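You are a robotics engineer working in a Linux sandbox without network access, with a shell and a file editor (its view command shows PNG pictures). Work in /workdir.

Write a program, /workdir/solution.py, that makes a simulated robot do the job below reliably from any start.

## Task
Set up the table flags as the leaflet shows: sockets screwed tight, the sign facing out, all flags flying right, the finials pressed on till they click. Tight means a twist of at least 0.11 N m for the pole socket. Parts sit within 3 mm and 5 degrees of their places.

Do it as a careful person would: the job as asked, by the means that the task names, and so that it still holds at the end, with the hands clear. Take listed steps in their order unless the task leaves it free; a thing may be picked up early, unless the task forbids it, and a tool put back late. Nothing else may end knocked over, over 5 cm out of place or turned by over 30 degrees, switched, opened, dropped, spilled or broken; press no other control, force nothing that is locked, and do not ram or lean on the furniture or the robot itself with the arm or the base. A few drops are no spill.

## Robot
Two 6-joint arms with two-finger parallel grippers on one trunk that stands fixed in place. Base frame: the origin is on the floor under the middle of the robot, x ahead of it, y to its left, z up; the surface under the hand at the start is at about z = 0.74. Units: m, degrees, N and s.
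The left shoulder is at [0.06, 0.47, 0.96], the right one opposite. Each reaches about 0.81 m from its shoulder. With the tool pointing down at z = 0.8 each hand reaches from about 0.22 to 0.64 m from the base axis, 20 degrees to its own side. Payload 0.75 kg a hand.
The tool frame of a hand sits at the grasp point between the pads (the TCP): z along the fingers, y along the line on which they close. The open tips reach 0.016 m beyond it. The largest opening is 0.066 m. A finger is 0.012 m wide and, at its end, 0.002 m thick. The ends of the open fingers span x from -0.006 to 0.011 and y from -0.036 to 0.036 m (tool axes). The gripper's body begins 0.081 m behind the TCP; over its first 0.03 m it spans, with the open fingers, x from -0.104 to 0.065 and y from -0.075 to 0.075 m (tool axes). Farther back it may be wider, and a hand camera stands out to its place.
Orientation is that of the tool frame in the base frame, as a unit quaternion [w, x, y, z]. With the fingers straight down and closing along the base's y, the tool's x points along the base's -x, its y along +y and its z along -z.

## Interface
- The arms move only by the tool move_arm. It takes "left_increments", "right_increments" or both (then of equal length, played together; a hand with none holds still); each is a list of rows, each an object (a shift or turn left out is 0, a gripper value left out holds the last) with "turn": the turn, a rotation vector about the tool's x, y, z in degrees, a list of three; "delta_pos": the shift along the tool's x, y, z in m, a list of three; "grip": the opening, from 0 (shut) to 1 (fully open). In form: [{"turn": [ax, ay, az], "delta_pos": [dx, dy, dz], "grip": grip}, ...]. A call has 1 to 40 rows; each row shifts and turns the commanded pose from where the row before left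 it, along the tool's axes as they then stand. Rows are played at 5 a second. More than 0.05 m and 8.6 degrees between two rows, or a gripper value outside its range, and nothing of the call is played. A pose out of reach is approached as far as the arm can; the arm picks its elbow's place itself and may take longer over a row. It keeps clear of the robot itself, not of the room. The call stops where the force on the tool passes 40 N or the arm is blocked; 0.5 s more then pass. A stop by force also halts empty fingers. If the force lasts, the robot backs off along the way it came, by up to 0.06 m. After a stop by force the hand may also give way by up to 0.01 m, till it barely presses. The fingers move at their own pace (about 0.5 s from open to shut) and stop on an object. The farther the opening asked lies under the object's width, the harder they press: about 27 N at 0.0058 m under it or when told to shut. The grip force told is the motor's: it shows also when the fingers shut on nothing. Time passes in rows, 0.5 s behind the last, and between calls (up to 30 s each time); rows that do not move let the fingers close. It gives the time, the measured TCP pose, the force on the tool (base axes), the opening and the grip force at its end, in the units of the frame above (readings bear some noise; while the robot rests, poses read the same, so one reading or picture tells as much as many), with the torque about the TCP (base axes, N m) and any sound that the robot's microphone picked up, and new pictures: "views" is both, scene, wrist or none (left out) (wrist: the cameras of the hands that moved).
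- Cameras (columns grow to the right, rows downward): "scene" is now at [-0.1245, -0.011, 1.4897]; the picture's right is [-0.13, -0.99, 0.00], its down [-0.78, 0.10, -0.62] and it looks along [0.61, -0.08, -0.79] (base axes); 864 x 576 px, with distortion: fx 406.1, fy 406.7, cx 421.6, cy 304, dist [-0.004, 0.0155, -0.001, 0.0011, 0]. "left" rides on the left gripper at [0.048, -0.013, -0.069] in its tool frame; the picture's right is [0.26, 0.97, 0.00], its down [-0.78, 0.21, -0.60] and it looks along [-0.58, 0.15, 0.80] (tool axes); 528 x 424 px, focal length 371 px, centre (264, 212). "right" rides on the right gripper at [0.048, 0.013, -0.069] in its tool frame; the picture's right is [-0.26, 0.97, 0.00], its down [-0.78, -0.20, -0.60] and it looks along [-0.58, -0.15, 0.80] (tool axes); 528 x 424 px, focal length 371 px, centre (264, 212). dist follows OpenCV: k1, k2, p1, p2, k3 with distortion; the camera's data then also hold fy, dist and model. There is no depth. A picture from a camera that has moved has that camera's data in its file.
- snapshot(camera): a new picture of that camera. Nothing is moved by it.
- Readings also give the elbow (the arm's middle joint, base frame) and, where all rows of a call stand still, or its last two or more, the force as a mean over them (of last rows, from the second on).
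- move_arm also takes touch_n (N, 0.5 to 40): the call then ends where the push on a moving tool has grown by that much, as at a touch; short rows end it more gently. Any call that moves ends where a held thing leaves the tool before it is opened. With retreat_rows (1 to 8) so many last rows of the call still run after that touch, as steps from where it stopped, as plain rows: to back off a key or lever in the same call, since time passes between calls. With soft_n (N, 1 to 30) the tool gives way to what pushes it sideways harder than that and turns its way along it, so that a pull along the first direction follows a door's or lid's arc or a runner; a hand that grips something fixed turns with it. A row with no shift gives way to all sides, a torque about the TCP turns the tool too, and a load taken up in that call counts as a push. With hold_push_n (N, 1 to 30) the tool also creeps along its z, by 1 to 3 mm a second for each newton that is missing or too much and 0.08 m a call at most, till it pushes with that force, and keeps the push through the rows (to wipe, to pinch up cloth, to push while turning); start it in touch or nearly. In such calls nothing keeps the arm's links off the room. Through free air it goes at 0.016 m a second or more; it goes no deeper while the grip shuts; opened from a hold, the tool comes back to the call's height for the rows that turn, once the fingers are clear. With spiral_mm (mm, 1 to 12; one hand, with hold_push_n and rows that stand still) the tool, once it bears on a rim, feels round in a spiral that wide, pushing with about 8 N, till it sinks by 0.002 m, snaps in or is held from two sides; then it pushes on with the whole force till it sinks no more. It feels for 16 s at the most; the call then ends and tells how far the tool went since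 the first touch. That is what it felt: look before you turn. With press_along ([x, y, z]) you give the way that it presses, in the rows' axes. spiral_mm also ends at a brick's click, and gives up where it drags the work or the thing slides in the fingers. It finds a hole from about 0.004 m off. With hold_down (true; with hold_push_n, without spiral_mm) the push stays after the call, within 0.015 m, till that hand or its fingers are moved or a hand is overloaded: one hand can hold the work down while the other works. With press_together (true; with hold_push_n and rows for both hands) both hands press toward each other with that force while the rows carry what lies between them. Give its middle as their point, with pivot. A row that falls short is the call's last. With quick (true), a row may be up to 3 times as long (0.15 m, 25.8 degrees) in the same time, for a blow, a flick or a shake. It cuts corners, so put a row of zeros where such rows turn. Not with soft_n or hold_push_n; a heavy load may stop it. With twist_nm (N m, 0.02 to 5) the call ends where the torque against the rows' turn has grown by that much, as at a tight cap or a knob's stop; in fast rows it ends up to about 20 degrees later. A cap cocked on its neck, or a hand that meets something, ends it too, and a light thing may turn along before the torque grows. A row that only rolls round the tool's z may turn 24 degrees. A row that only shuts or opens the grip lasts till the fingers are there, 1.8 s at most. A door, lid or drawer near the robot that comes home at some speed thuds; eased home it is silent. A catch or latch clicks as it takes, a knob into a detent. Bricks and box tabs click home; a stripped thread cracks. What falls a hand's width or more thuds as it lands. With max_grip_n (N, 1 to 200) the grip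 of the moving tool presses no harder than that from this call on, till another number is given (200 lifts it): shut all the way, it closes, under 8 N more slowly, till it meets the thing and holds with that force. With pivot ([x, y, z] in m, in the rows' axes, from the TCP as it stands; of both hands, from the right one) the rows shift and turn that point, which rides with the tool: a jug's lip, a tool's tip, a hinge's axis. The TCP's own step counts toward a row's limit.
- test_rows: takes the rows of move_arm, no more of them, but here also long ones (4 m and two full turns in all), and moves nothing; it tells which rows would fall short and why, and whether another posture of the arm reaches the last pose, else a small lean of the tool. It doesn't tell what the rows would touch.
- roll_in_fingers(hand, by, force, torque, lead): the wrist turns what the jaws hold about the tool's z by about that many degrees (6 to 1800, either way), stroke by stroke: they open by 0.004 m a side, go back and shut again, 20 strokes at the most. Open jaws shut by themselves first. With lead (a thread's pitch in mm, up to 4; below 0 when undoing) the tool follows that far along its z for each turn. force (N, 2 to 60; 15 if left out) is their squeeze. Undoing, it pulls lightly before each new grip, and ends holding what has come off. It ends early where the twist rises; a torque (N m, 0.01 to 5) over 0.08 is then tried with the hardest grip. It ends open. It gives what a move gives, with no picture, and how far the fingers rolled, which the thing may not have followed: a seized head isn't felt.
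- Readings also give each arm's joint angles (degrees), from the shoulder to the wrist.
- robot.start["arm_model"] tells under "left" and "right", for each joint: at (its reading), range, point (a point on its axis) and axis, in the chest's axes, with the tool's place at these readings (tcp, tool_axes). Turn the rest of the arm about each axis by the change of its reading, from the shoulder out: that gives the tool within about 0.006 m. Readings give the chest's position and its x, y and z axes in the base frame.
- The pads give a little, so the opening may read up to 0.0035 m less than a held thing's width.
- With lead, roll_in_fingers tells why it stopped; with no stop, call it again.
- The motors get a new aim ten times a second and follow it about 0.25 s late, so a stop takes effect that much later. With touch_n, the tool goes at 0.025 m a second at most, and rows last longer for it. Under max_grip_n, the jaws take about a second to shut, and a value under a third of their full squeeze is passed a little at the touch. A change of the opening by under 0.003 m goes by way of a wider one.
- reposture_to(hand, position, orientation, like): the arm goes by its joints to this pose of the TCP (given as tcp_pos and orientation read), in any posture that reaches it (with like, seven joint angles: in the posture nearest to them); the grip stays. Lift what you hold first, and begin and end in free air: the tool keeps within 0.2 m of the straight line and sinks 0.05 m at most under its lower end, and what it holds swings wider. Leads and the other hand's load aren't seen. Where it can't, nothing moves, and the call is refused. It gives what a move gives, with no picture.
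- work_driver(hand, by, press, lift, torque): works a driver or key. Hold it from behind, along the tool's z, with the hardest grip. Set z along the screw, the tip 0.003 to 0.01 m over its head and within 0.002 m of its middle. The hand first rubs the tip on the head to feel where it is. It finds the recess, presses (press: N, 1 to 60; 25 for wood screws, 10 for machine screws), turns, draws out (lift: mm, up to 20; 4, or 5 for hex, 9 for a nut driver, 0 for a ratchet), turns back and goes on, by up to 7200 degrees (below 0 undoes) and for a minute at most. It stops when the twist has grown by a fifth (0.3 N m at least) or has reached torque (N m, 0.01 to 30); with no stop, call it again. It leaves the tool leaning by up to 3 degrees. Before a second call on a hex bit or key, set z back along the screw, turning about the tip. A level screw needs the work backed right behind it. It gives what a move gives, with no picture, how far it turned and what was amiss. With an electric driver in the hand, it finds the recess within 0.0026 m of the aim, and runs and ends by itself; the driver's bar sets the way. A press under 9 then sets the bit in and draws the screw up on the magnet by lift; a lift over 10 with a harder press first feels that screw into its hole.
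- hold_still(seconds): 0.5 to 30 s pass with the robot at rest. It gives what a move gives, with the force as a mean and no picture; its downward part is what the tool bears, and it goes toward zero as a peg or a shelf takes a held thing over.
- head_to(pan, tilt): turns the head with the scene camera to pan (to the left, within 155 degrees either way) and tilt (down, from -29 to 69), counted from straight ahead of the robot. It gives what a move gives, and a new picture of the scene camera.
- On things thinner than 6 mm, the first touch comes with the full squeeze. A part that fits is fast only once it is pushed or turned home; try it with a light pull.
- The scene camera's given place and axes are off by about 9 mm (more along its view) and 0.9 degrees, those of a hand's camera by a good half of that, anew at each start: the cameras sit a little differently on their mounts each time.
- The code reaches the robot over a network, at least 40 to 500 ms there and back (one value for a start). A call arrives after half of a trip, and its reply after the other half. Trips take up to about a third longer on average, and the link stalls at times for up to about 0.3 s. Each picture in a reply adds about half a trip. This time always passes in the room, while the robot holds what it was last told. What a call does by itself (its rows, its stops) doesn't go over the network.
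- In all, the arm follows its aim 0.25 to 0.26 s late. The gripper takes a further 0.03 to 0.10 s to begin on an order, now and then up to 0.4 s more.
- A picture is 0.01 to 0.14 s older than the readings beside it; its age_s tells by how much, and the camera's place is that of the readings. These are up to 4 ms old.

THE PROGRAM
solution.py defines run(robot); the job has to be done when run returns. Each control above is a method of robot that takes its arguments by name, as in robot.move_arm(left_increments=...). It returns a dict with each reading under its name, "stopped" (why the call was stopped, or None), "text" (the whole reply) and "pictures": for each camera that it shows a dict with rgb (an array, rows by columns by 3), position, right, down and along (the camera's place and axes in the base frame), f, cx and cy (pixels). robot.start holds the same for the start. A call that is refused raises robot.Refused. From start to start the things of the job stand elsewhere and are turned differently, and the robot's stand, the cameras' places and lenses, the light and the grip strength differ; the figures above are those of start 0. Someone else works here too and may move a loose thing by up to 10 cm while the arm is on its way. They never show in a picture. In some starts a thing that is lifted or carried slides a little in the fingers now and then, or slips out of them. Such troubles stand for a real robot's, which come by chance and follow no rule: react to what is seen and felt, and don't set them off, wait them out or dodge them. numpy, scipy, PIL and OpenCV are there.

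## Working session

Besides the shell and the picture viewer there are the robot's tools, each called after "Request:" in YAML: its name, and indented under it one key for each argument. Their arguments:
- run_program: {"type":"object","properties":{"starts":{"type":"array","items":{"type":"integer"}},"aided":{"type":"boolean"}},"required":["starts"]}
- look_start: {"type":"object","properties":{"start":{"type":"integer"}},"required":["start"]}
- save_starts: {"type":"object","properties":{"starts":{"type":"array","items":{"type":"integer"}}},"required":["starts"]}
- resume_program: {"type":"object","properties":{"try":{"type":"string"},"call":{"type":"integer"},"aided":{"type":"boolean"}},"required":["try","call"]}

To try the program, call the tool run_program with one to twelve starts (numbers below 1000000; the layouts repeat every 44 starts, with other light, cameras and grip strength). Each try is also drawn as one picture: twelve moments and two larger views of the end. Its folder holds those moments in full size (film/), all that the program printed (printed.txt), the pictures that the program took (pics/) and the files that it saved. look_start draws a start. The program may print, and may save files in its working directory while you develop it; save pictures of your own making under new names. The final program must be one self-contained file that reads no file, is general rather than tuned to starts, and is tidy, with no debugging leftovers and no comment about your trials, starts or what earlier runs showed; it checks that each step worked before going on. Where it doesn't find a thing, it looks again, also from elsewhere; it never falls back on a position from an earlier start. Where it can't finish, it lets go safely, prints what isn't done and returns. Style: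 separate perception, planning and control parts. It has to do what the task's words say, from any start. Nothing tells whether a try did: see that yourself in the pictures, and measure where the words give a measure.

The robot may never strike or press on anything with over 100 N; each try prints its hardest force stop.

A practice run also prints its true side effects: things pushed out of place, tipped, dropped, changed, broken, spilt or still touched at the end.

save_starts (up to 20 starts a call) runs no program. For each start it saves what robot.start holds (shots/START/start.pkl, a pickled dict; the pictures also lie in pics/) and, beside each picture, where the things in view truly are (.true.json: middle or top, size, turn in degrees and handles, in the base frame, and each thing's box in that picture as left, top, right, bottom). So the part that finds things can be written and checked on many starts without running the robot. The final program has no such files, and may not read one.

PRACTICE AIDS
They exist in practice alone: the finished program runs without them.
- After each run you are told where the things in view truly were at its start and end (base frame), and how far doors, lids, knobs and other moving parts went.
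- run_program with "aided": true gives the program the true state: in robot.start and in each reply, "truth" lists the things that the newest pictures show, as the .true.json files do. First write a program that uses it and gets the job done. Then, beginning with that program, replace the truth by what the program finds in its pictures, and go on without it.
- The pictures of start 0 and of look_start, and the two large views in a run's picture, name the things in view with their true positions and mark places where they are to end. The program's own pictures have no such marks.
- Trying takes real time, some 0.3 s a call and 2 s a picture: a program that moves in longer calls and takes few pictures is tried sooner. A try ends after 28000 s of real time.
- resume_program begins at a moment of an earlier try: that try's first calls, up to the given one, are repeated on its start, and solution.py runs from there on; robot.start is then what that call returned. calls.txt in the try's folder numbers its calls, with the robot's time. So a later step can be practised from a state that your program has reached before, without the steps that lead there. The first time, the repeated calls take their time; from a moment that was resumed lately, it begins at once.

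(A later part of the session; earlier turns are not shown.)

```bash
cd /workdir && sed -n 1,520p solution.py
```

```text
"""Sets up the table flags: sockets, sign, poles, flags and finials, in the leaflet's order.

Parts of the file: geometry, the kit's shapes, perception, planning, control, the job.
Poses are 4 x 4 matrices in the board's frame: its origin is on the floor under the middle
of the board, x runs away from the robot, y to the left and z up. Lengths are in metres.
"""
import re
from contextlib import suppress
from copy import copy
from dataclasses import dataclass, replace
from functools import cached_property, partial
from itertools import groupby, product, takewhile

import cv2
import numpy as np
from scipy.linalg import block_diag
from scipy.spatial import ConvexHull
from scipy.spatial.distance import cdist
from scipy.spatial.transform import Rotation

# ======================================================================================
# Geometry
# ======================================================================================

MM = 0.001
DEG = np.pi / 180
UP = np.array([0.0, 0.0, 1.0])


def unit(v):
    return np.asarray(v, float) / (np.linalg.norm(v) + 1e-12)


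def pose(position=(0, 0, 0), rotation=None):
    result = np.eye(4)
    result[:3, 3] = position
    if rotation is not None:
        result[:3, :3] = rotation
    return result


def turn(vector):
    return cv2.Rodrigues(np.array(vector, float))[0]


def turn_y(angle):
    c, s = np.cos(angle), np.sin(angle)
    return np.array([[c, 0, s], [0, 1, 0], [-s, 0, c]])


def turn_z(angle):
    c, s = np.cos(angle), np.sin(angle)
    return np.array([[c, -s, 0], [s, c, 0], [0, 0, 1]])


def turn_between(a, b):
    """The shortest rotation that takes direction a to direction b."""
    axis = np.cross(a, b)
    return turn(unit(axis) * np.arctan2(np.linalg.norm(axis), np.dot(a, b)))


def angle_between(a, b):
    return np.arccos(np.clip(unit(a) @ unit(b), -1, 1))


def yaw_of(t):
    return np.arctan2(-t[0, 1], t[1, 1])


def inverse(t):
    return pose(-t[:3, :3].T @ t[:3, 3], t[:3, :3].T)


def carry(t, points):
    return np.asarray(points) @ t[:3, :3].T + t[:3, 3]


def shifted(t, offset):
    return pose(t[:3, 3] + offset, t[:3, :3])


def from_twist(twist):
    return pose(twist[:3], turn(twist[3:]))


def to_twist(t):
    return np.r_[t[:3, 3], Rotation.from_matrix(t[:3, :3]).as_rotvec()]


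def adjoint(t):
    """Maps a small twist given in the frame t to the frame that t is given in."""
    result = np.zeros((6, 6))
    result[:3, :3] = result[3:, 3:] = t[:3, :3]
    result[:3, 3:] = np.cross(t[:3, 3], t[:3, :3], axis=0)
    return result


def spread(shift, angle):
    """Covariance of a twist from its standard deviations in mm and degrees."""
    return np.diag(np.r_[np.ones(3) * shift * MM, np.ones(3) * angle * DEG] ** 2)


def seen_from(t, covariance):
    """The covariance of a twist in the frame t, for the frame that t is given in."""
    return adjoint(t) @ covariance @ adjoint(t).T


# ======================================================================================
# The shapes of the kit and of the hand
# ======================================================================================

class Solid:
    """A convex piece, and how it stands out against what is round it in a picture."""

    def __init__(self, points, tone='any', origin=None):
        self.points, self.tone, self.origin = np.asarray(points, float), tone, origin

    @cached_property
    def planes(self):
        if self.origin:
            return self.origin[0].planes @ inverse(self.origin[1])
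        return np.unique(ConvexHull(self.points, qhull_options='QJ').equations.round(4), axis=0)

    def at(self, where):
        return Solid(carry(where, self.points), self.tone, (self, where))


def block(xs, ys, zs, tone='any', bevel=0.0):
    """A box between the given bounds, all in mm."""
    corners = np.array(list(product(xs, ys, zs)), float)
    if bevel:
        inward = np.sign(corners.mean(0) - corners) * bevel
        corners = np.concatenate([corners + inward * (1 - axis) for axis in np.eye(3)])
    return Solid(corners * MM, tone)


def lathe(profile, tone='any', x=0.0, y=0.0):
    """An upright round piece from its (radius, height) pairs, all in mm."""
    around = np.arange(32) * np.pi / 16
    rings = [np.c_[x + r * np.cos(around), y + r * np.sin(around), np.full(32, z)] for r, z in profile]
    return Solid(np.concatenate(rings) * MM, tone)


TABLE_Z, BOARD_Z, PLINTH_Z = 0.740, 0.749, 0.771
STUDS = [np.array([0.074, y, PLINTH_Z]) for y in (-0.125, 0.0, 0.125)]
SLOT = np.array([0.030, 0.0, PLINTH_Z])
CUPS = [np.array([0.100, y, BOARD_Z]) for y in (0.230, 0.292, 0.354)]

BOARD = [block((-160, 160), (-410, 410), (749, 749), 'board')]
PLINTH = [block((17.5, 102.5), (-160, 160), (749, 771), 'dark', bevel=2)]
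SLOT_RIM = [block((24.8, 35.2), (-64, 64), (771, 778), 'brass')]
STUD = [lathe([(2.9, 0), (2.9, 9), (1.9, 10)], 'bright')]
WOODWORK = ([lathe([(9.4, 749), (9.4, 779)], 'wood', 100, y) for y in (230, 292, 354)]
            + [lathe([(3.4, 749), (3.4, 753.4)], 'wood', -85.5, y) for y in (230, 292, 354)])

SHAPES = {
    'socket': [lathe([(13.4, 0), (13.9, 0.5), (13.9, 10.1), (11.7, 11.8)], 'brass'),
               lathe([(9.2, 5), (9.2, 41.3), (8.5, 42)], 'brass')],
    'finial': [lathe([(7.1, 0), (7.1, 11.4), (5, 14)], 'brass'),
               lathe([(8.3 * np.cos(a), 20.4 + 8.3 * np.sin(a)) for a in np.linspace(-1.5, 1.5, 15)], 'brass')],
    'pole': [lathe([(5, 80.5), (6.9, 83.5), (6.9, 97.2)], 'brass'),
             lathe([(3.1, 0), (4, 0.9), (4, 179.1), (3.1, 180)], 'pale')],
    'flag': [lathe([(7, 0), (7, 70)], 'pale'), block((-1, 1), (-112, -6.9), (0, 70), 'dyed')],
    'sign': [block((-2, 2), (-60, 60), (0, 34))],
}
SIGN_FACE = [block((-2, -1.9), (-59.7, 59.7), (0.5, 33.3), 'red')]
ROUND = ('socket', 'finial', 'pole')
SET_DOWN = ('socket', 'finial')
COLLAR, BALL, LIFT = 0.0972, 0.0204, 0.035
# A mast is a pole with its flag, whose loose sleeve hangs toward the cloth.
SHAPES['mast'] = ([solid.at(pose([0, -0.0007, 0])) for solid in SHAPES['flag']]
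                  + [solid.at(pose(-COLLAR * UP)) for solid in SHAPES['pole']])
HEIGHT = {'socket': 0.042, 'finial': 0.0287, 'pole': 0.180, 'flag': 0.070, 'sign': 0.034, 'mast': 0.180 - COLLAR,
          'stud': 0.010, 'slot': 0.007}

FULL_OPENING = 0.066
FINGER = np.array([[9.4, 0, 14.9], [-0.6, 0, 14.9], [9.4, 1.77, 14.9], [-0.6, 1.77, 14.9], [22.8, 4.87, -35],
                   [-18.4, 4.87, -35], [19.3, 23.7, -35], [-8, 18, -35]]) * MM
KNUCKLE = block((-24, 28), (5, 30), (-62, -33)).points


def fingers(opening, piece=FINGER):
    """Both fingers in the tool's frame."""
    return [Solid((piece + [0, opening / 2, 0]) * [1, side, 1], 'dark') for side in (1, -1)]


def beads(*rows):
    """Spheres that stand in for a shape in clearance checks; a row is (xs, ys, zs, radius) in mm."""
    return np.array([[*centre, row[3]] for row in rows for centre in product(*row[:3])], float) * MM


def carry_beads(where, spheres):
    return np.c_[carry(where, spheres[:, :3]), spheres[:, 3]]


BEADS = {
    'socket': beads(([-6, 6], [-6, 6], [6], 6.5), ([0], [0], [14, 21, 28, 34], 10)),
    'finial': beads(([0], [0], [6, 13, 20.4], 8.5)),
    'pole': beads(([0], [0], range(4, 180, 7), 4.5), ([0], [0], [85, 91], 7.5)),
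    'flag': beads(([0], [0], range(7, 64, 8), 7.5), ([0], range(-109, -10, 12), range(3, 70, 16), 3)),
    'sign': beads(([0], range(-57, 58, 9), [3, 17, 31], 3)),
}
FINGER_BEADS = beads(([2, 7], [1], [12], 3), ([-2, 4, 10], [3.5], [2], 4), ([-6, 3, 12], [7], [-12], 6),
                     ([-9, 2, 13], [12], [-28], 9), ([-10, 14], [17], [-48], 14))
BODY_BEADS = beads(([0], range(-60, 61, 20), [-78], 21), ([-3], [0], [-110, -140, -170, -200], 32),
                   ([-50], [0], [-120], 20), ([-83], [0], [-118], 29), ([55], [-13, 13], [-77], 14),
                   ([35], [0], [-85], 12))
# Table, board, plinth, slot, sign holder, the leaning leaflet (three steps), things beside the board, wall shelf.
FURNITURE = np.array([[(-200, -1200, 0), (800, 1200, 740)], [(-160, -410, 0), (160, 410, 749)],
                      [(17.5, -160, 0), (102.5, 160, 771)], [(25, -64, 0), (35, 64, 778)],
                      [(-93, -122, 0), (-77, -38, 758)], [(175, -310, 0), (800, 310, 780)],
                      [(210, -320, 0), (800, 320, 830)], [(250, -330, 0), (800, 330, 1010)],
                      [(150, -1200, 0), (800, -450, 1100)], [(230, -1200, 1250), (800, 1200, 2000)]]) * MM
FIXED_BEADS = beads(([100], [230, 292, 354], [757, 770], 11), ([74], [-125, 0, 125], [777], 4),
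                    ([-85.5], [230, 292, 354], [750], 4))


@dataclass(eq=False)
class Part:
    """A part of the kit. Its pose has the origin at its foot and z along its axis; lifted by rise, it is free."""
    kind: str
    pose: np.ndarray
    colour: str = 'brass'
    fitted: bool = False
    rise: float = LIFT

    @property
    def foot(self):
        return self.pose[:3, 3]

    @property
    def axis(self):
        return self.pose[:3, 2]

    @property
    def top(self):
        return self.foot + HEIGHT[self.kind] * self.axis

    @property
    def upright(self):
        return self.axis[2] > 0.9

    def solids(self):
        return [solid.at(self.pose) for solid in SHAPES[self.kind]]

    def beads(self):
        return carry_beads(self.pose, BEADS[self.kind])


# ======================================================================================
# Perception
# ======================================================================================

# ---- fitting shapes to the edges in a picture ----

EDGE_BIAS = 0.3


def yellowness(colour):
    return (colour[..., 0] + colour[..., 1] - 2 * colour[..., 2]) / (colour.sum(-1) + 30)


def lightness(colour):
    return np.log(colour.sum(-1) + 30)


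def saturation(colour):
    return np.ptp(colour, axis=-1) / (colour.max(-1) + 20)


# A tone is stronger in a piece than round it; a shade only tells what the piece itself looks like.
TONES = {
    'brass': lambda colour: 2 * yellowness(colour),
    'red': lambda colour: 2 * (colour[..., 0] - colour[..., 1]) / (colour.sum(-1) + 30),
    'wood': lambda colour: 4 * yellowness(colour),
    'board': lambda colour: -6 * yellowness(colour),
    'bright': lightness,
    'dark': lambda colour: -lightness(colour),
}
SHADES = {
    'any': lambda colour: 1.0,
    'pale': lambda colour: (0.42 - saturation(colour)) / 0.15,
    'dyed': lambda colour: (saturation(colour) - 0.10) / 0.12,
}


def contrast(tone, inside, outside):
    """From 0 to 1: how much two colours look like a piece of this tone and its surround."""
    if tone in TONES:
        return np.clip((TONES[tone](inside) - TONES[tone](outside)) / 0.35, 0, 1)
    return np.clip(np.linalg.norm(inside - outside, axis=-1) / 35, 0, 1) * np.clip(SHADES[tone](inside), 0, 1)


class View:
    """One picture. Its covers are the solids, in the camera's frame, that may hide things."""

    def __init__(self, picture):
        self.rgb = np.asarray(picture['rgb'])
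        self.focal = np.array([picture['f'], picture.get('fy', picture['f'])])
        self.centre = np.array([picture['cx'], picture['cy']]) - 0.5
        if np.any(picture.get('dist', 0)):
            lens = np.array([[self.focal[0], 0, self.centre[0]], [0, self.focal[1], self.centre[1]], [0, 0, 1]])
            self.rgb = cv2.undistort(self.rgb, lens, np.asarray(picture['dist'], float))
        self.smooth = cv2.GaussianBlur(self.rgb.astype(np.float32), (0, 0), 0.7)
        self.size = np.array(self.rgb.shape[1::-1])
        u, _, v = np.linalg.svd(np.c_[picture['right'], picture['down'], picture['along']])
        self.told = pose(picture['position'], u @ v)
        self.pose = self.told
        self.covers = []

    def behind(self, solids):
        """The same picture with these solids among its covers."""
        view = copy(self)
        view.covers = self.covers + [solid.at(inverse(self.pose)) for solid in solids]
        return view

    def pixels(self, points):
        return points[..., :2] / points[..., 2:] * self.focal + self.centre

    def colours(self, pixels):
        pixels = pixels.astype(np.float32)
        return cv2.remap(self.smooth, pixels[..., 0], pixels[..., 1], cv2.INTER_LINEAR,
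                         borderMode=cv2.BORDER_REPLICATE)

    def on_level(self, pixels, z):
        """Where the rays through the pixels meet the level plane at height z."""
        flat = (np.asarray(pixels) - self.centre) / self.focal
        rays = np.concatenate([flat, np.ones(flat.shape[:-1] + (1,))], -1) @ self.pose[:3, :3].T
        return self.pose[:3, 3] + rays * ((z - self.pose[2, 3]) / np.minimum(rays[..., 2:], -1e-6))

    def hull(self, points, near=0.012):
        """The corners of a convex piece's silhouette, in the camera's frame."""
        front = points[:, 2] > near
        if not front.any():
            return points[:0]
        if not front.all():
            a, b = points[front][:, None], points[~front][None]
            cut = a + (b - a) * (a[..., 2:] - near) / (a[..., 2:] - b[..., 2:])
            points = np.concatenate([points[front], cut.reshape(-1, 3)])
        return points[cv2.convexHull(self.pixels(points).astype(np.float32), returnPoints=False)[:, 0]]

    @staticmethod
    def hidden(points, covers, margin):
        result = np.zeros(len(points), bool)
        for cover in covers:
            slope = points @ cover.planes[:, :3].T
            crossing = (margin - cover.planes[:, 3]) / np.where(slope == 0, 1e-12, slope)
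            enter = np.where(slope < 0, crossing, 0).max(1, initial=0)
            result |= enter < np.where(slope >= 0, crossing, 1).min(1, initial=1)
        return result

    def outline(self, solids, to_camera, step=3.0):
        """Visible points along the silhouettes: (tone, points, outward normals) for each. Like tones merge."""
        hulls = [self.hull(carry(to_camera, solid.points)) for solid in solids]
        rims = []
        for corners in hulls:
            pixels = self.pixels(corners)
            sides = np.roll(pixels, -1, 0) - pixels
            lengths = np.linalg.norm(sides, axis=1) + 1e-9
            rims.append((pixels, np.c_[sides[:, 1], -sides[:, 0]] / lengths[:, None], lengths))
        result = []
        for k, (corners, (_, normals, lengths)) in enumerate(zip(hulls, rims)):
            if len(corners) < 3:
                continue
            ends = np.r_[0, np.cumsum(lengths)]
            along = np.arange(step / 2, ends[-1], step)
            side = np.searchsorted(ends, along) - 1
            a, b = corners[side], np.roll(corners, -1, 0)[side]
            share = ((along - ends[side]) / lengths[side])[:, None]
            points = a + (b - a) * share * a[:, 2:] / (share * a[:, 2:] + (1 - share) * b[:, 2:])
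            pixels = self.pixels(points)
            keep = ((pixels > 4) & (pixels < self.size - 5)).all(1) & (points[:, 2] > 0.02)
            points, pixels, normals = points[keep], pixels[keep], normals[side[keep]]
            unlike = [solid.at(to_camera) for solid in solids if solid.tone != solids[k].tone]
            keep = ~(self.hidden(points, self.covers, 0.0008) | self.hidden(points, unlike, -0.0003))
            for j, (others, outward, _) in enumerate(rims):
                if j != k and len(others) >= 3 and solids[j].tone == solids[k].tone:
                    keep &= ((pixels + normals) @ outward.T - (others * outward).sum(1)).max(1) > 0
            if keep.any():
                result.append((solids[k].tone, points[keep], normals[keep]))
        return result

    def find_edges(self, tone, pixels, normals, reach):
        """For each outline point, the offset along its normal to the likeliest edge, and its weight."""
        steps = np.arange(-reach - 2, reach + 2.01, 0.5)
        line = pixels[:, None] + steps[:, None] * normals[:, None]
        aside = np.c_[-normals[:, 1], normals[:, 0]][:, None]
        colour = sum(self.colours(line + k * aside) for k in (-1, 0, 1)) / 3
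        slope = np.linalg.norm(colour[:, 5:-3] - colour[:, 3:-5], axis=-1)
        peak = np.zeros(slope.shape, bool)
        peak[:, 1:-1] = (slope[:, 1:-1] >= slope[:, :-2]) & (slope[:, 1:-1] > slope[:, 2:])
        weight = peak * contrast(tone, colour[:, :-8], colour[:, 8:]) * slope / (slope + 6)
        steps = steps[4:-4]
        best = np.clip((weight * np.exp(-0.8 * (steps / reach) ** 2)).argmax(1), 1, len(steps) - 2)
        row = np.arange(len(pixels))
        before, at, after = (slope[row, best + k] for k in (-1, 0, 1))
        fine = np.clip(0.5 * (before - after) / (before - 2 * at + after - 1e-9), -1, 1)
        return steps[best] + 0.5 * fine, weight[row, best]

    def motion(self, points):
        """Pixel shift of each point for a twist in the camera's frame: n x 2 x 6."""
        rows = np.zeros((len(points), 2, 3))
        rows[:, 0, 0], rows[:, 1, 1] = self.focal
        rows[:, :, 2] = -self.focal * points[:, :2] / points[:, 2:]
        rows /= points[:, 2, None, None]
        return np.concatenate([rows, np.cross(points[:, None], rows)], -1)


@dataclass
class Fit:
    """A fitted pose, its covariance in its own frame, and the share of the outline that edges bear out."""
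    pose: np.ndarray
    covariance: np.ndarray
    support: float = 0.0
    points: int = 0
    score: float = -np.inf

    @property
    def good(self):
        return self.support > 0.35 and self.points >= 12


@dataclass
class Sight:
    """Groups of solids seen in a view; to_camera takes the frame of the sought pose to the camera's."""
    view: View
    groups: list
    to_camera: np.ndarray

    def outlines(self, where, step=3.0):
        return [piece for solids in self.groups for piece in self.view.outline(solids, self.to_camera @ where, step)]


def sight_of(view, kind, guess, to_camera):
    """What is best to be seen of a part: the sign's white rim is often lost against the leaflet."""
    if kind != 'sign':
        return Sight(view, [SHAPES[kind]], to_camera)
    from_front = inverse(to_camera @ guess)[0, 3] < -0.05
    return Sight(view.behind(SLOT_RIM), [SIGN_FACE if from_front else SHAPES[kind]], to_camera)


def emphasis(count):
    """Long outlines must not outvote short ones, since their errors are not independent."""
    return min(1.0, np.sqrt(50 / count))


class Shifts:
    """Rates small changes of a pose quickly, by shifting its outline over the picture.

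    A change is counted in standard deviations along modes, from the one that shows least to the one that shows most.
    """

    def __init__(self, sight, where, covariance, step):
        self.view, self.where, self.pieces = sight.view, where, sight.outlines(where, step)
        self.step, self.modes, self.across = step, np.linalg.cholesky(covariance), np.zeros((1, 6))
        if self.pieces:
            points, normals = (np.concatenate([piece[k] for piece in self.pieces]) for k in (1, 2))
            shift = self.view.motion(points) @ adjoint(sight.to_camera @ where) @ self.modes
            across = np.einsum('ni,nij->nj', normals, shift)
            axes = np.linalg.eigh(across.T @ across)[1]
            self.shift, self.across, self.modes = shift @ axes, across @ axes, self.modes @ axes

    def rate(self, trials, width):
        score, first = np.zeros(len(trials)), 0
        for tone, part, outward in self.pieces:
            pick = np.unique(np.linspace(0, len(part) - 1, int(240 / self.step)).astype(int))
            moved = self.view.pixels(part[pick]) + np.einsum('nij,kj->kni', self.shift[first + pick], trials)
            inside, outside = (self.view.colours(moved + side * width * outward[pick]) for side in (-1, 1))
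            count = len(part) * self.step / 3
            score += contrast(tone, inside, outside).mean(1) * count * emphasis(count)
            first += len(part)
        return score

    def pose(self, trial):
        return self.where @ from_twist(self.modes @ trial)


def likely_poses(sight, guess, covariance, count):
    """Coarse search: shifts the outline over the picture as far as the covariance allows."""
    shifts = Shifts(sight, guess, covariance, step=6.0)
    size = np.sqrt(np.mean(shifts.across ** 2, axis=0))
    axes = [np.linspace(-3, 3, 2 * min(int(s * 1.2), most) + 1) if s > 0.85 and most else [0.0]
            for s, most in zip(size, (0, 0, 1, 3, 14, 16))]
    trials = np.array(list(product(*axes)))
    trials = trials[np.linalg.norm(trials, axis=1) < 3.6]
    score, found = shifts.rate(trials, 2.5) - 0.6 * (trials ** 2).sum(1), []
    while len(found) < count and np.isfinite(score).any():
        best = trials[score.argmax()]
        found.append(shifts.pose(best))
        score[(((trials - best) * size) ** 2).sum(1) < 25] = -np.inf
    return found


def other_poses(sight, where, covariance):
    """Where else the outline fits well, along each mode; a few short edges are easily matched wrongly."""
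    shifts, found = Shifts(sight, where, covariance, step=3.0), []
    for mode, size in zip(np.eye(6), np.percentile(np.abs(shifts.across), 97, axis=0)):
        pixels = np.arange(-25, 25.1, 0.7)
        pixels = pixels[(np.abs(pixels) < 4.5 * size) & (np.abs(pixels) > 1.8)]
        if len(pixels):
            trials = np.r_[0, pixels / size][:, None] * mode
            score = shifts.rate(trials, 1.5)
            peaks = [k for k in range(2, len(score) - 1) if score[k - 1] < score[k] >= score[k + 1]]
            found += [(score[k] / (score[0] + 1), shifts.pose(trials[k])) for k in peaks]
    return [where for share, where in sorted(found, key=lambda entry: -entry[0])[:4] if share > 0.75]


def refine(sights, start, guess, covariance, reaches=(7, 5, 3.5, 2.5, 2.5)):
    """Pulls the outlines onto the pictures' edges. A seventh unknown is how far blur swells an outline."""
    prior, where = block_diag(np.linalg.inv(covariance), 1 / EDGE_BIAS ** 2), start
    for reach in reaches:
        rows, offsets, weights, shares = [], [], [], []
        for sight in sights:
            to_camera = adjoint(sight.to_camera @ where)
            for tone, points, normals in sight.outlines(where):
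                offset, weight = sight.view.find_edges(tone, sight.view.pixels(points), normals, reach)
                motion = np.einsum('ni,nij->nj', normals, sight.view.motion(points)) @ to_camera
                rows.append(np.c_[motion, np.ones(len(points))])
                offsets.append(offset)
                weights.append(weight)
```

```bash
cd /workdir && sed -n 520,1010p solution.py
```

```text
                weights.append(weight)
                shares.append(np.full(len(points), emphasis(len(points))))
        if not rows:
            return Fit(guess, covariance)
        rows, offsets, weights, shares = map(np.concatenate, (rows, offsets, weights, shares))
        away, step = np.r_[to_twist(inverse(guess) @ where), 0], np.zeros(7)
        for _ in range(4):
            left = offsets - rows @ step
            trust = weights * shares / (1 + (left / (0.3 * reach)) ** 2) ** 2 / (0.35 * reach) ** 2
            information = rows.T @ (rows * trust[:, None]) + prior
            step = np.linalg.solve(information, rows.T @ (trust * offsets) - prior @ away)
        where = where @ from_twist(step[:6])
    agree = np.minimum(weights / 0.35, 1) * np.exp(-0.5 * (offsets - rows @ step) ** 2)
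    score = agree @ shares - 0.5 * (away + step) @ prior @ (away + step)
    return Fit(where, np.linalg.inv(information)[:6, :6], agree @ shares / shares.sum(), len(agree), score)


def fit_pose(sights, guess, covariance, tries=3, slides=()):
    """The pose near the guess at which the solids best explain the pictures. It is also tried shifted by the slides."""
    def best(fits):
        return max(fits, key=lambda fit: fit.score)

    fit = best(refine(sights, start, guess, covariance) for start in likely_poses(sights[0], guess, covariance, tries))
    fit = best([fit] + [refine(sights, fit.pose @ pose(slide), guess, covariance) for slide in slides])
    for _ in range(2):
        others = other_poses(sights[0], fit.pose, covariance)
        last, fit = fit, best([fit] + [refine(sights, start, guess, covariance, (3.5, 2.5, 2.5)) for start in others])
        if fit.score < last.score + 2:
            break
    return fit


# ---- finding a hand camera's place, the board and the loose parts ----

def fit_mount(shots, guess):
    """A camera's pose on its hand, from (view, opening) pairs that show the fingers. Its depth is known least."""
    def tried(mount):
        sights = [Sight(view, [[finger] for finger in fingers(opening)], inverse(mount)) for view, opening in shots]
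        fit = fit_pose(sights, np.eye(4), seen_from(mount, spread(np.array([3.5, 3.5, 6]), 0.35)), tries=6)
        return replace(fit, pose=inverse(fit.pose) @ mount)

    return max((tried(guess @ pose([0, 0, depth * MM])) for depth in (0, -9, 9, -18, 18)), key=lambda fit: fit.score)


def find_board(view):
    """The board's pose in the base frame, from a picture of the scene camera, or None. Sets the view's pose."""
    pieces = [(BOARD, 1.0), (PLINTH, 1.0), (SLOT_RIM, 0.5)]
    best = -np.inf, None
    for x, y, yaw in product((0.35, 0.45, 0.55), (-0.2, -0.1, 0, 0.1), (-8, -4, 0, 4, 8)):
        where = pose([x, y, 0], turn_z(yaw * DEG))
        shifts = np.array(list(product(np.arange(-5, 5.1, 1), np.arange(-5, 5.1, 1), [0]))) * 0.01
        score = np.zeros(len(shifts))
        for solids, weight in pieces:
            for tone, points, normals in view.outline(solids, inverse(view.told) @ where, step=12.0):
                pixels = view.pixels(points + (shifts @ view.told[:3, :3])[:, None])
                edge = contrast(tone, view.colours(pixels - 4 * normals), view.colours(pixels + 4 * normals))
                score += weight * edge.mean(1)
        best = max(best, (score.max(), shifted(where, shifts[score.argmax()])), key=lambda entry: entry[0])
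    guess = best[1]
    doubt = (spread(np.array([8, 8, 1]), np.array([0.1, 0.1, 2.5]))
             + seen_from(inverse(guess) @ view.told, spread(9, 0.7)))
    groups = [BOARD, PLINTH, SLOT_RIM] + [[solid] for solid in WOODWORK[:3]]
    fit = fit_pose([Sight(view, groups, inverse(view.told))], guess, doubt, tries=4)
    if fit.support < 0.4:
        return None
    view.pose = inverse(fit.pose) @ view.told
    level = turn_between(fit.pose[:3, 2], UP)
    origin = view.told[:3, 3] + level @ (fit.pose[:3, 3] - view.told[:3, 3])
    return pose(origin * [1, 1, 0], level @ fit.pose[:3, :3])


def find_shove(view):
    """How the plinth has slid and turned from where it should stand in a view, or None if it hardly has."""
    doubt = seen_from(pose([0.06, 0, BOARD_Z]), spread(np.array([15, 15, 0.01]), np.array([0.001, 0.001, 5])))
    fit = fit_pose([Sight(view, [PLINTH, SLOT_RIM], inverse(view.pose))], np.eye(4), doubt, tries=6)
    if fit.support > 0.55 and max(np.linalg.norm(carry(fit.pose, stud) - stud) for stud in STUDS) > 0.006:
        return fit.pose
    return None


BOARD_COLOUR = np.array([73, 77, 79])
# For each colour: its hue and how far that may stray, in degrees, and its usual saturation.
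PAINTS = {'brass': (44, 16, 0.5), 'teal': (177, 25, 0.55), 'orange': (25, 10, 0.7), 'purple': (275, 35, 0.35),
          'red': (6, 14, 0.5)}
PAINTED = {'socket': SHAPES['socket'], 'finial': SHAPES['finial'], 'pole': SHAPES['pole'][:1],
           'flag': SHAPES['flag'][1:], 'sign': SHAPES['sign']}
SEARCHED = [block((-300, 165), (-540, 560), (740, 790)), block((-300, 100), (-420, 0), (740, 825))]


def surface_z(spot):
    """The height of what a loose part rests on at this spot."""
    solid = FURNITURE[:3]
    return solid[((solid[:, 0, :2] < spot[:2]) & (spot[:2] < solid[:, 1, :2])).all(1), 1, 2].max(initial=TABLE_Z)


def resting_poses(kind):
    """The ways in which a part can stand or lie, with the middle of its paint over the origin."""
    turns = [turn_z(yaw * DEG) for yaw in {'flag': range(0, 360, 10), 'sign': range(-90, 90, 10)}.get(kind, [0])]
    if kind in ROUND:
        turns += [turn_z(yaw * DEG) @ turn_y(np.pi / 2) for yaw in range(0, 360, 10 if kind == 'pole' else 30)]
    points = np.concatenate([solid.points for solid in SHAPES[kind]])
    paint = np.concatenate([solid.points for solid in PAINTED[kind]])
    middle = (paint.min(0) + paint.max(0)) / 2
    return [(pose(np.r_[-(r @ middle)[:2], -(points @ r[2]).min()], r), middle) for r in turns]


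class Survey:
    """Finds the loose parts by their colours in a picture of the scene camera."""

    def __init__(self, view, board):
        self.view, self.to_camera = view, inverse(view.pose)
        grey = np.median(view.smooth[self.mask([BOARD[0].at(board)]) > 0], axis=0)
        balanced = view.smooth * (BOARD_COLOUR / grey / 255).astype(np.float32)
        self.hue, self.saturation, _ = cv2.split(cv2.cvtColor(balanced, cv2.COLOR_RGB2HSV))
        self.open = self.mask([solid.at(board) for solid in SEARCHED])
        self.explain(SLOT_RIM + [solid.at(board) for solid in WOODWORK])

    def mask(self, solids):
        """How much of each pixel the solids cover."""
        result = np.zeros(self.view.size[::-1], np.uint8)
        for solid in solids:
            corners = self.view.pixels(self.view.hull(carry(self.to_camera, solid.points)))
            cv2.fillConvexPoly(result, np.round(corners * 16).astype(np.int32), 1, shift=4)
        return result.astype(np.float32)

    def explain(self, solids):
        """Takes what is known out of the search."""
        self.open *= 1 - cv2.dilate(self.mask(solids), np.ones((3, 3)))

    def paint(self, colour):
        hue, stray, usual = PAINTS[colour]
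        return (np.abs((self.hue - hue + 180) % 360 - 180) < stray) * np.clip(4 * self.saturation / usual - 2.6, 0, 1)

    def shows(self, part):
        """The share of a part's paint that is seen where the part should be."""
        mask = self.mask([solid.at(part.pose) for solid in PAINTED[part.kind]])
        return (mask * self.paint(part.colour)).sum() / max(mask.sum(), 1)

    def match(self, kind, paint, pixel, rest, middle):
        """Slides one resting pose's silhouette round a pixel: (how well it covers the paint, pose)."""
        height, spot = carry(rest, middle)[2], np.array([0, 0, BOARD_Z])
        for _ in range(2):
            spot = self.view.on_level(pixel, surface_z(spot) + height)
        where = shifted(rest, spot - height * UP)
        mask = self.mask([solid.at(where) for solid in PAINTED[kind]])
        x, y, w, h = cv2.boundingRect(mask.astype(np.uint8))
        reach = 10
        if min(x, y) < reach + 2 or (self.view.size - [x + w, y + h]).min() < reach + 2:
            return 0.0, where
        shape = mask[y - 2:y + h + 2, x - 2:x + w + 2]
        window = np.s_[y - 2 - reach:y + h + 2 + reach, x - 2 - reach:x + w + 2 + reach]
        inside, around, known = (cv2.matchTemplate(image[window], template, cv2.TM_CCORR) for image, template in (
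            (paint, shape), (paint, cv2.dilate(shape, np.ones((5, 5))) - shape), (1 - self.open, shape)))
        score = inside / (shape.sum() - 0.5 * known + around) * (0.88 + 0.12 * rest[2, 2])
        _, best, _, place = cv2.minMaxLoc(score)
        return best, shifted(where, self.view.on_level(pixel + np.array(place) - reach, spot[2]) - spot)

    def search(self, kind, colour):
        """The likeliest pose for a part that is not yet accounted for, or None. A pole has little paint to go by."""
        paint = (self.paint(colour) * self.open).astype(np.float32)
        _, _, stats, pixels = cv2.connectedComponentsWithStats((paint > 0.5).astype(np.uint8))
        found = [self.match(kind, paint, pixel, *rest) for pixel in pixels[1:][stats[1:, cv2.CC_STAT_AREA] >= 8]
                 for rest in resting_poses(kind)]
        found = sorted(found, key=lambda entry: -entry[0])
        if not found or found[0][0] < 0.25:
            return None
        if kind in SET_DOWN:
            return found[0][1]
        sight = Sight(self.view, [SHAPES[kind]], self.to_camera)
        count, share = (300, 0.3) if kind == 'pole' else (40, 0.7)
        fits = [refine([sight], where, where, resting_doubt(where, 4, 4), (3.5, 2.5, 2.5))
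                for score, where in found[:count] if score > share * found[0][0]]
        best = max(fits, key=lambda fit: fit.score)
        return best.pose if kind != 'pole' or best.support > 0.5 else None


def identify(view, kind, spot):
    """How a round part stands or lies near a spot, from a close picture."""
    sight, fits = Sight(view, [SHAPES[kind]], inverse(view.pose)), []
    for rest, _ in resting_poses(kind):
        where = shifted(rest, np.r_[spot[:2], surface_z(spot)])
        doubt = resting_doubt(where, 8, 1, 2, 1) if rest[2, 2] > 0.5 else resting_doubt(where, 8, 12, 4, 12)
        middle = pose(HEIGHT[kind] / 2 * UP)
        fits.append(fit_pose([sight], where, seen_from(middle, doubt), tries=2))
    return max(fits, key=lambda fit: fit.score * fit.support)


def resting_doubt(where, shift, yaw, lift=0.5, tilt=0.3):
    """The covariance, in its own frame, of a part that may have slid and turned on its surface."""
    level = spread(np.array([shift, shift, lift]), np.array([tilt, tilt, yaw]))
    return seen_from(pose(rotation=where[:3, :3].T), level)


# ======================================================================================
# Planning
# ======================================================================================

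# ---- the arms ----

JOINT_LOW = np.array([-170, -95, 20, -165, -100, -168]) * DEG
JOINT_HIGH = np.array([170, 67, 165, 165, 120, 168]) * DEG
JOINT_SAG = np.array([0, 1.08, 0.51, 0.45, 0.4, 0]) * DEG
JOINT_SLACK = np.array([0.26, 0, 0, 0.06, 0.06, 0.3]) * DEG
JOINT_LOADED_SLACK = np.array([0, 0.70, 0.39, 0, 0, 0]) * DEG
JOINT_STIFFNESS = np.array([50, 265, 227, 10, 37, 10.0])
ROBOT_DECK = np.array([(-1, -1, 0), (0.19, 1, 0.835)])
UPPER_ARM, FOREARM, HAND_LENGTH = np.array([0.0596, 0, 0.3]), 0.3, 0.1997


def grip_axes(heading, lean):
    """Tool axes for fingers that close level and lean from straight down toward the heading."""
    return turn_z(heading) @ turn_y(-lean) @ np.diag([-1.0, 1.0, -1.0])


class Linkage:
    """The nominal kinematics of one arm in the robot's base frame."""

    def __init__(self, side):
        self.sign = -1 if side == 'left' else 1
        self.shoulder = np.array([0.06, -0.47 * self.sign, 0.96])

    def chain(self, q):
        """The tool's pose, a point on each joint's axis, and these axes."""
        waist = turn_z(self.sign * q[0])
        fore = waist @ turn_y(q[1] + q[2])
        rolled = fore @ turn_z(self.sign * q[3])
        tool = rolled @ turn_y(q[4]) @ turn_z(self.sign * q[5])
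        elbow = self.shoulder + waist @ turn_y(q[1]) @ UPPER_ARM
        wrist = elbow + FOREARM * fore[:, 2]
        points = np.array([self.shoulder, self.shoulder, elbow, wrist, wrist, wrist])
        axes = np.array([self.sign * UP, waist[:, 1], waist[:, 1], self.sign * fore[:, 2], rolled[:, 1],
                         self.sign * tool[:, 2]])
        return pose(wrist + HAND_LENGTH * tool[:, 2], tool), points, axes

    def tool(self, q):
        return self.chain(q)[0]

    def jacobian(self, q, point=(0, 0, 0)):
        """The shift of a point on the tool and the tool's turn, in base axes, for each joint's turn."""
        tool, points, axes = self.chain(q)
        return np.r_[np.cross(axes, carry(tool, point) - points).T, axes.T]

    def levers(self, q):
        """Roughly, how hard the arm's weight turns each joint."""
        tool, points, axes = self.chain(q)
        middle = points[3] + 0.1 * tool[:3, 2]
        return (np.cross(middle - points, -UP) * axes).sum(1) / [1, 0.5, 0.3, 0.1, 0.1, 1]

    def joints(self, tool):
        """Joint angles for a tool pose, or None where the wrist is out of reach."""
        wrist = tool[:3, 3] - HAND_LENGTH * tool[:3, 2] - self.shoulder
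        upper, crook = np.linalg.norm(UPPER_ARM), np.arctan2(UPPER_ARM[0], UPPER_ARM[2])
        cosine = (wrist @ wrist - upper ** 2 - FOREARM ** 2) / (2 * upper * FOREARM)
        if abs(cosine) > 1:
            return None
        bend, waist = np.arccos(cosine), np.arctan2(wrist[1], wrist[0])
        rise = (np.arctan2(np.hypot(wrist[0], wrist[1]), wrist[2])
                - np.arctan2(FOREARM * np.sin(bend), upper + FOREARM * cosine))
        rest = (turn_z(waist) @ turn_y(rise + bend)).T @ tool[:3, :3]
        return np.array([self.sign * waist, rise - crook, bend + crook, self.sign * np.arctan2(rest[1, 2], rest[0, 2]),
                         np.arccos(np.clip(rest[2, 2], -1, 1)), self.sign * np.arctan2(rest[2, 1], -rest[2, 0])])


class Calibration:
    """Learns from the hand's pictures where the tool truly is for given joint readings.

    A Kalman filter over the base's place, the joints' zeros, their sag and play, and a
    remainder that holds only near the posture of the last picture.
    """
    BASE, ZERO, SAG, PLAY, REST = (slice(k, k + 6) for k in range(0, 30, 6))
    REST_SPREAD = spread(1.0, 0.35)
    PICTURE_SPREAD = spread(0.35, 0.15)

    def __init__(self, linkage, base):
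        self.linkage, self.base = linkage, base
        self.state = np.zeros(30)
        deviations = np.r_[[0.010] * 3, [0.006, 0.006, 0.012], np.array([1.2, 1.2, 1.5, 2.5, 2.5, 2.5]) * DEG,
                           np.array([0, 0.5, 0.5, 0.5, 0.5, 0]) * DEG, np.array([0.1, 0.1, 0.1, 0.3, 0.3, 0.3]) * DEG]
        self.covariance = np.diag(np.r_[deviations ** 2, np.diag(self.REST_SPREAD)])
        self.anchor = np.zeros(6)

    def _nearness(self, q):
        return np.exp(-0.5 * np.sum(((q - self.anchor) / ([0.3] * 3 + [0.7] * 3)) ** 2))

    def _bend(self, state, q, drift):
        return state[self.ZERO] + state[self.SAG] * self.linkage.levers(q) + state[self.PLAY] * drift

    def true_tool(self, q, drift, state=None):
        state = self.state if state is None else state
        return (from_twist(state[self.BASE]) @ self.base @ self.linkage.tool(q + self._bend(state, q, drift))
                @ from_twist(state[self.REST] * self._nearness(q)))

    def joints(self, tool, drift=0.0):
        """The joint readings at which the tool truly has this pose, or None."""
        goal = inverse(from_twist(self.state[self.BASE]) @ self.base) @ tool
        q = self.linkage.joints(goal)
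        for _ in range(2):
            if q is None:
                return None
            true = self.linkage.joints(goal @ from_twist(-self.state[self.REST] * self._nearness(q)))
            q = None if true is None else true - self._bend(self.state, q, drift)
        return q

    def predict(self, q, drift):
        """Moves the remainder to this posture; gives the tool's pose and its covariance."""
        fade = np.ones(30)
        fade[self.REST] = self._nearness(q)
        self.state *= fade
        self.covariance *= np.outer(fade, fade)
        self.covariance[self.REST, self.REST] += (1 - fade[-1] ** 2) * self.REST_SPREAD
        self.anchor = q
        tool = self.true_tool(q, drift)
        self.effect = np.array([to_twist(inverse(tool) @ self.true_tool(q, drift, self.state + 1e-5 * axis))
                                for axis in np.eye(30)]).T / 1e-5
        return tool, self.effect @ self.covariance @ self.effect.T + self.PICTURE_SPREAD

    def loosen(self):
        """Allows for the plinth having crept, since all places are reckoned from it."""
        self.covariance[self.BASE, self.BASE] += spread(np.array([2.0, 2.0, 0]), np.array([0, 0, 0.5]))

    def correct(self, error, before, after):
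        """Takes in that a picture moved the predicted pose by error and shrank its covariance."""
        gain = self.covariance @ self.effect.T @ np.linalg.inv(before)
        self.state += gain @ error
        self.covariance -= gain @ (before - after) @ gain.T


# ---- free postures and ways ----

def between(start, goal, count):
    """Poses on the straight way from start to goal, without the start."""
    swing = Rotation.from_matrix(goal[:3, :3] @ start[:3, :3].T).as_rotvec()
    return [pose(start[:3, 3] + share * (goal[:3, 3] - start[:3, 3]), turn(share * swing) @ start[:3, :3])
            for share in np.arange(1, count + 1) / count]


def gap(a, b):
    """Distance and angle between two poses."""
    twist = to_twist(inverse(a) @ b)
    return np.linalg.norm(twist[:3]), np.linalg.norm(twist[3:])


def hand_beads(opening):
    finger = FINGER_BEADS + [0, opening / 2, 0, 0]
    return np.r_[finger, finger * [1, -1, 1, 1], BODY_BEADS]


def strain(q):
    """Grows near the arm's full stretch, the wrist's dead point and the joints' ends."""
    elbow, forearm, wrist, roll = np.abs(q[2:]) / DEG
    beyond = [(55 - elbow) / 20, (34 - elbow) / 6, (elbow - 145) / 15, (forearm - 90) / 50,
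              (30 - wrist) / 15, (11 - wrist) / 1.5, (wrist - 95) / 20, (roll - 120) / 35]
    return np.sum(np.maximum(beyond, 0) ** 2) + 0.05 * (q[3] ** 2 + q[5] ** 2)


def crowding(clearance):
    return np.inf if clearance < 0.001 else 3 * max(0, 1 - clearance / 0.012) ** 2


class Space:
    """Tells which postures and ways are free for one arm, with its hand and load as given.

    Whim adds chance to the costs, so that a step that has failed is tried in another way.
    """
    chance = np.random.default_rng(0)

    def __init__(self, calibration, moving, obstacles, whim=0.0):
        self.calibration, self.moving, self.obstacles, self.whim = calibration, moving, obstacles, whim
        self.boxes = np.r_[FURNITURE, [ROBOT_DECK + calibration.base[:3, 3]]]

    def posture(self, tool):
        """Joint readings for a tool pose, or None if it is out of range or near the wrist's dead point."""
        q = self.calibration.joints(tool)
        if q is None or (q < JOINT_LOW).any() or (q > JOINT_HIGH).any() or q[4] < 6 * DEG:
            return None
        return q

    def spheres(self, q):
        tool = self.calibration.true_tool(q, 0.0)
        nominal, joints, _ = self.calibration.linkage.chain(q)
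        elbow, wrist = carry(tool @ inverse(nominal), joints[2:4])
        return np.r_[carry_beads(tool, self.moving), np.c_[np.linspace(wrist, elbow, 7), np.full(7, 0.035)]]

    def clearance(self, q):
        return self.room(self.spheres(q))

    def room(self, spheres):
        centres, radii = spheres[:, :3], spheres[:, 3:]
        beyond = np.maximum(self.boxes[:, 0] - centres[:, None], centres[:, None] - self.boxes[:, 1])
        to_boxes = np.linalg.norm(np.maximum(beyond, 0), axis=-1) + np.minimum(beyond.max(-1), 0)
        to_beads = cdist(centres, self.obstacles[:, :3]) - self.obstacles[:, 3]
        return min((to_boxes - radii).min(), (to_beads - radii).min())

    def easiest(self, choices, dislike=lambda run: 0.0, keep=0.0):
        """Of several runs of tool poses, the one with the most ease and room beyond keep: (cost, run)."""
        rated = []
        for run in choices:
            postures = list(takewhile(lambda q: q is not None, map(self.posture, run)))
            if len(postures) == len(run):
                cost = max(map(strain, postures)) + dislike(run) + self.whim * self.chance.random()
                rated.append((cost, postures, run))
        best = np.inf, None
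        for cost, postures, run in sorted(rated, key=lambda entry: entry[0]):
            if cost < best[0]:
                cost += crowding(min(map(self.clearance, postures)) - keep)
                best = min(best, (cost, run), key=lambda entry: entry[0])
        return best

    def steps(self, start, goal, length, angle):
        """Evenly spaced postures from start to goal, without the start."""
        linkage = self.calibration.linkage
        sweep = [linkage.tool(q) for q in np.linspace(start, goal, 7)]
        shift, swing = 6 * np.max([gap(a, b) for a, b in zip(sweep, sweep[1:])], axis=0)
        count = int(max(shift / length, swing / angle, np.abs(goal - start).max() / (1.5 * angle))) + 1
        return list(np.linspace(start, goal, count + 1)[1:])

    def route(self, start, goal, margin=0.02):
        """Postures to pass on the way from start to goal, the goal included, or None."""
        ends = [(self.calibration.true_tool(q, 0.0), self.clearance(q)) for q in (start, goal)]
        known = {}

        def free(a, b):
            key = (a.tobytes(), b.tobytes())
            if key not in known:
                known[key] = all(self.clearance(q) > needed(q) for q in self.steps(a, b, 0.012, 5 * DEG))
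            return known[key]

        def needed(q):
            place = self.calibration.true_tool(q, 0.0)[:3, 3]
            near_ends = [0.7 * room - 0.001 + 0.1 * np.linalg.norm(place - tool[:3, 3]) for tool, room in ends]
            return min(margin, *near_ends)

        def lifted(tool):
            back = unit((carry(self.calibration.base, self.calibration.linkage.shoulder) - tool[:3, 3]) * [1, 1, 0])
            offsets = [rise * UP + pull * back for rise in (0, 0.05, 0.1, 0.17, 0.25) for pull in (0, 0.07, 0.15)]
            postures = [self.posture(shifted(tool, offset)) for offset in offsets[1:]]
            return [[]] + [[q] for q in postures if q is not None]

        ways = [[start] + a + b + [goal] for a in lifted(ends[0][0]) for b in lifted(ends[1][0])]
        for way in sorted(ways, key=lambda way: len(way) * 0.1 + np.abs(np.diff(way, axis=0))[:, :3].sum()):
            if all(free(a, b) for a, b in zip(way, way[1:])):
                return way[1:]
        return None


# ---- grasps ----

PAD = np.array([0.003, 0.0, 0.006])
STAND_OFF = 0.045
WIDTH = {'socket': 0.0184, 'finial': 0.0166, 'pole': 0.008, 'flag': 0.014, 'sign': 0.004}
OPENING = {'socket': 0.040, 'finial': 0.036, 'pole': 0.030, 'flag': 0.034, 'sign': 0.024}


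@dataclass(eq=False)
class Grasp:
    """A way to hold a part: the part's pose in the tool's frame, and how much it is disliked."""
    in_hand: np.ndarray
    cost: float


def grasp(height, lean, cost=0.0, heading=0, aside=0, short=0, shallow=0):
    """The pads meet at this height on the part, or short of it; in mm and degrees, and in the part's axes."""
    axes = grip_axes(heading * DEG, lean * DEG)
    spot = np.array([0, aside, height]) - turn_z(heading * DEG)[:, 0] * short - axes[:, 2] * shallow
    return Grasp(inverse(pose(spot * MM - axes @ PAD, axes)), cost)


FITTING_GRASPS = {
    'socket': ([grasp(29, lean, (lean / 50) ** 2) for lean in range(0, 71, 10)]
               + [grasp(29, lean, 0.5 + (lean / 50) ** 2, shallow=4) for lean in (50, 60, 70)]),
    'finial': ([grasp(20.4, lean, ((lean - 35) / 40) ** 2) for lean in range(10, 91, 10)]
               + [grasp(20.4, lean, 0.5 + ((lean - 35) / 40) ** 2, shallow=4.5) for lean in range(40, 91, 10)]),
    'pole': [grasp(52, lean, ((lean - 50) / 30) ** 2) for lean in (50, 60, 70)],
    'flag': ([grasp(23, lean, ((lean - 50) / 40) ** 2 + (off / 45) ** 4, -90 + off, short=abs(off) / 13)
              for lean in (40, 50, 60, 70) for off in (-30, -15, 0, 15, 30, 40)]
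             + [grasp(height, lean, cost + (off / 15) ** 2, 90 + off) for off in (-10, 0)
                for height, lean, cost in ((60, 10, 0.5), (60, 20, 0.5), (60, 30, 0.5), (62, 39, 1.5))]),
    'sign': [grasp(24, lean, (lean / 50) ** 2 + (aside / 50) ** 2, 90 * side, -aside * side)
             for lean in (0, 15, 30, 45) for side in (1, -1) for aside in (0, 20, 40)],
}
ODD_LEANS = (-110, -90, -70, -50, -40, -30, -20, 80, 100)
PASSING_GRASPS = {
    'socket': FITTING_GRASPS['socket'] + [grasp(29, lean, 1 + abs(lean) / 70, shallow=4) for lean in ODD_LEANS],
    'finial': FITTING_GRASPS['finial'] + [grasp(20.4, lean, 1 + abs(lean) / 70, shallow=4.5)
                                          for lean in ODD_LEANS + (-140, -125, 115, 130, 145)],
    'pole': ([grasp(height, lean, ((lean - 50) / 40) ** 2) for height in (130, 155) for lean in (30, 45, 60, 75, 90)]
             + [grasp(height, lean, 3.0, shallow=6.5) for height in (52, 115) for lean in (60, 75, 90, 105)]),
    'flag': [grasp(58, lean, 0.0, 90, -80) for lean in (0, 15, 30, 45)],
    'sign': FITTING_GRASPS['sign'],
}
```

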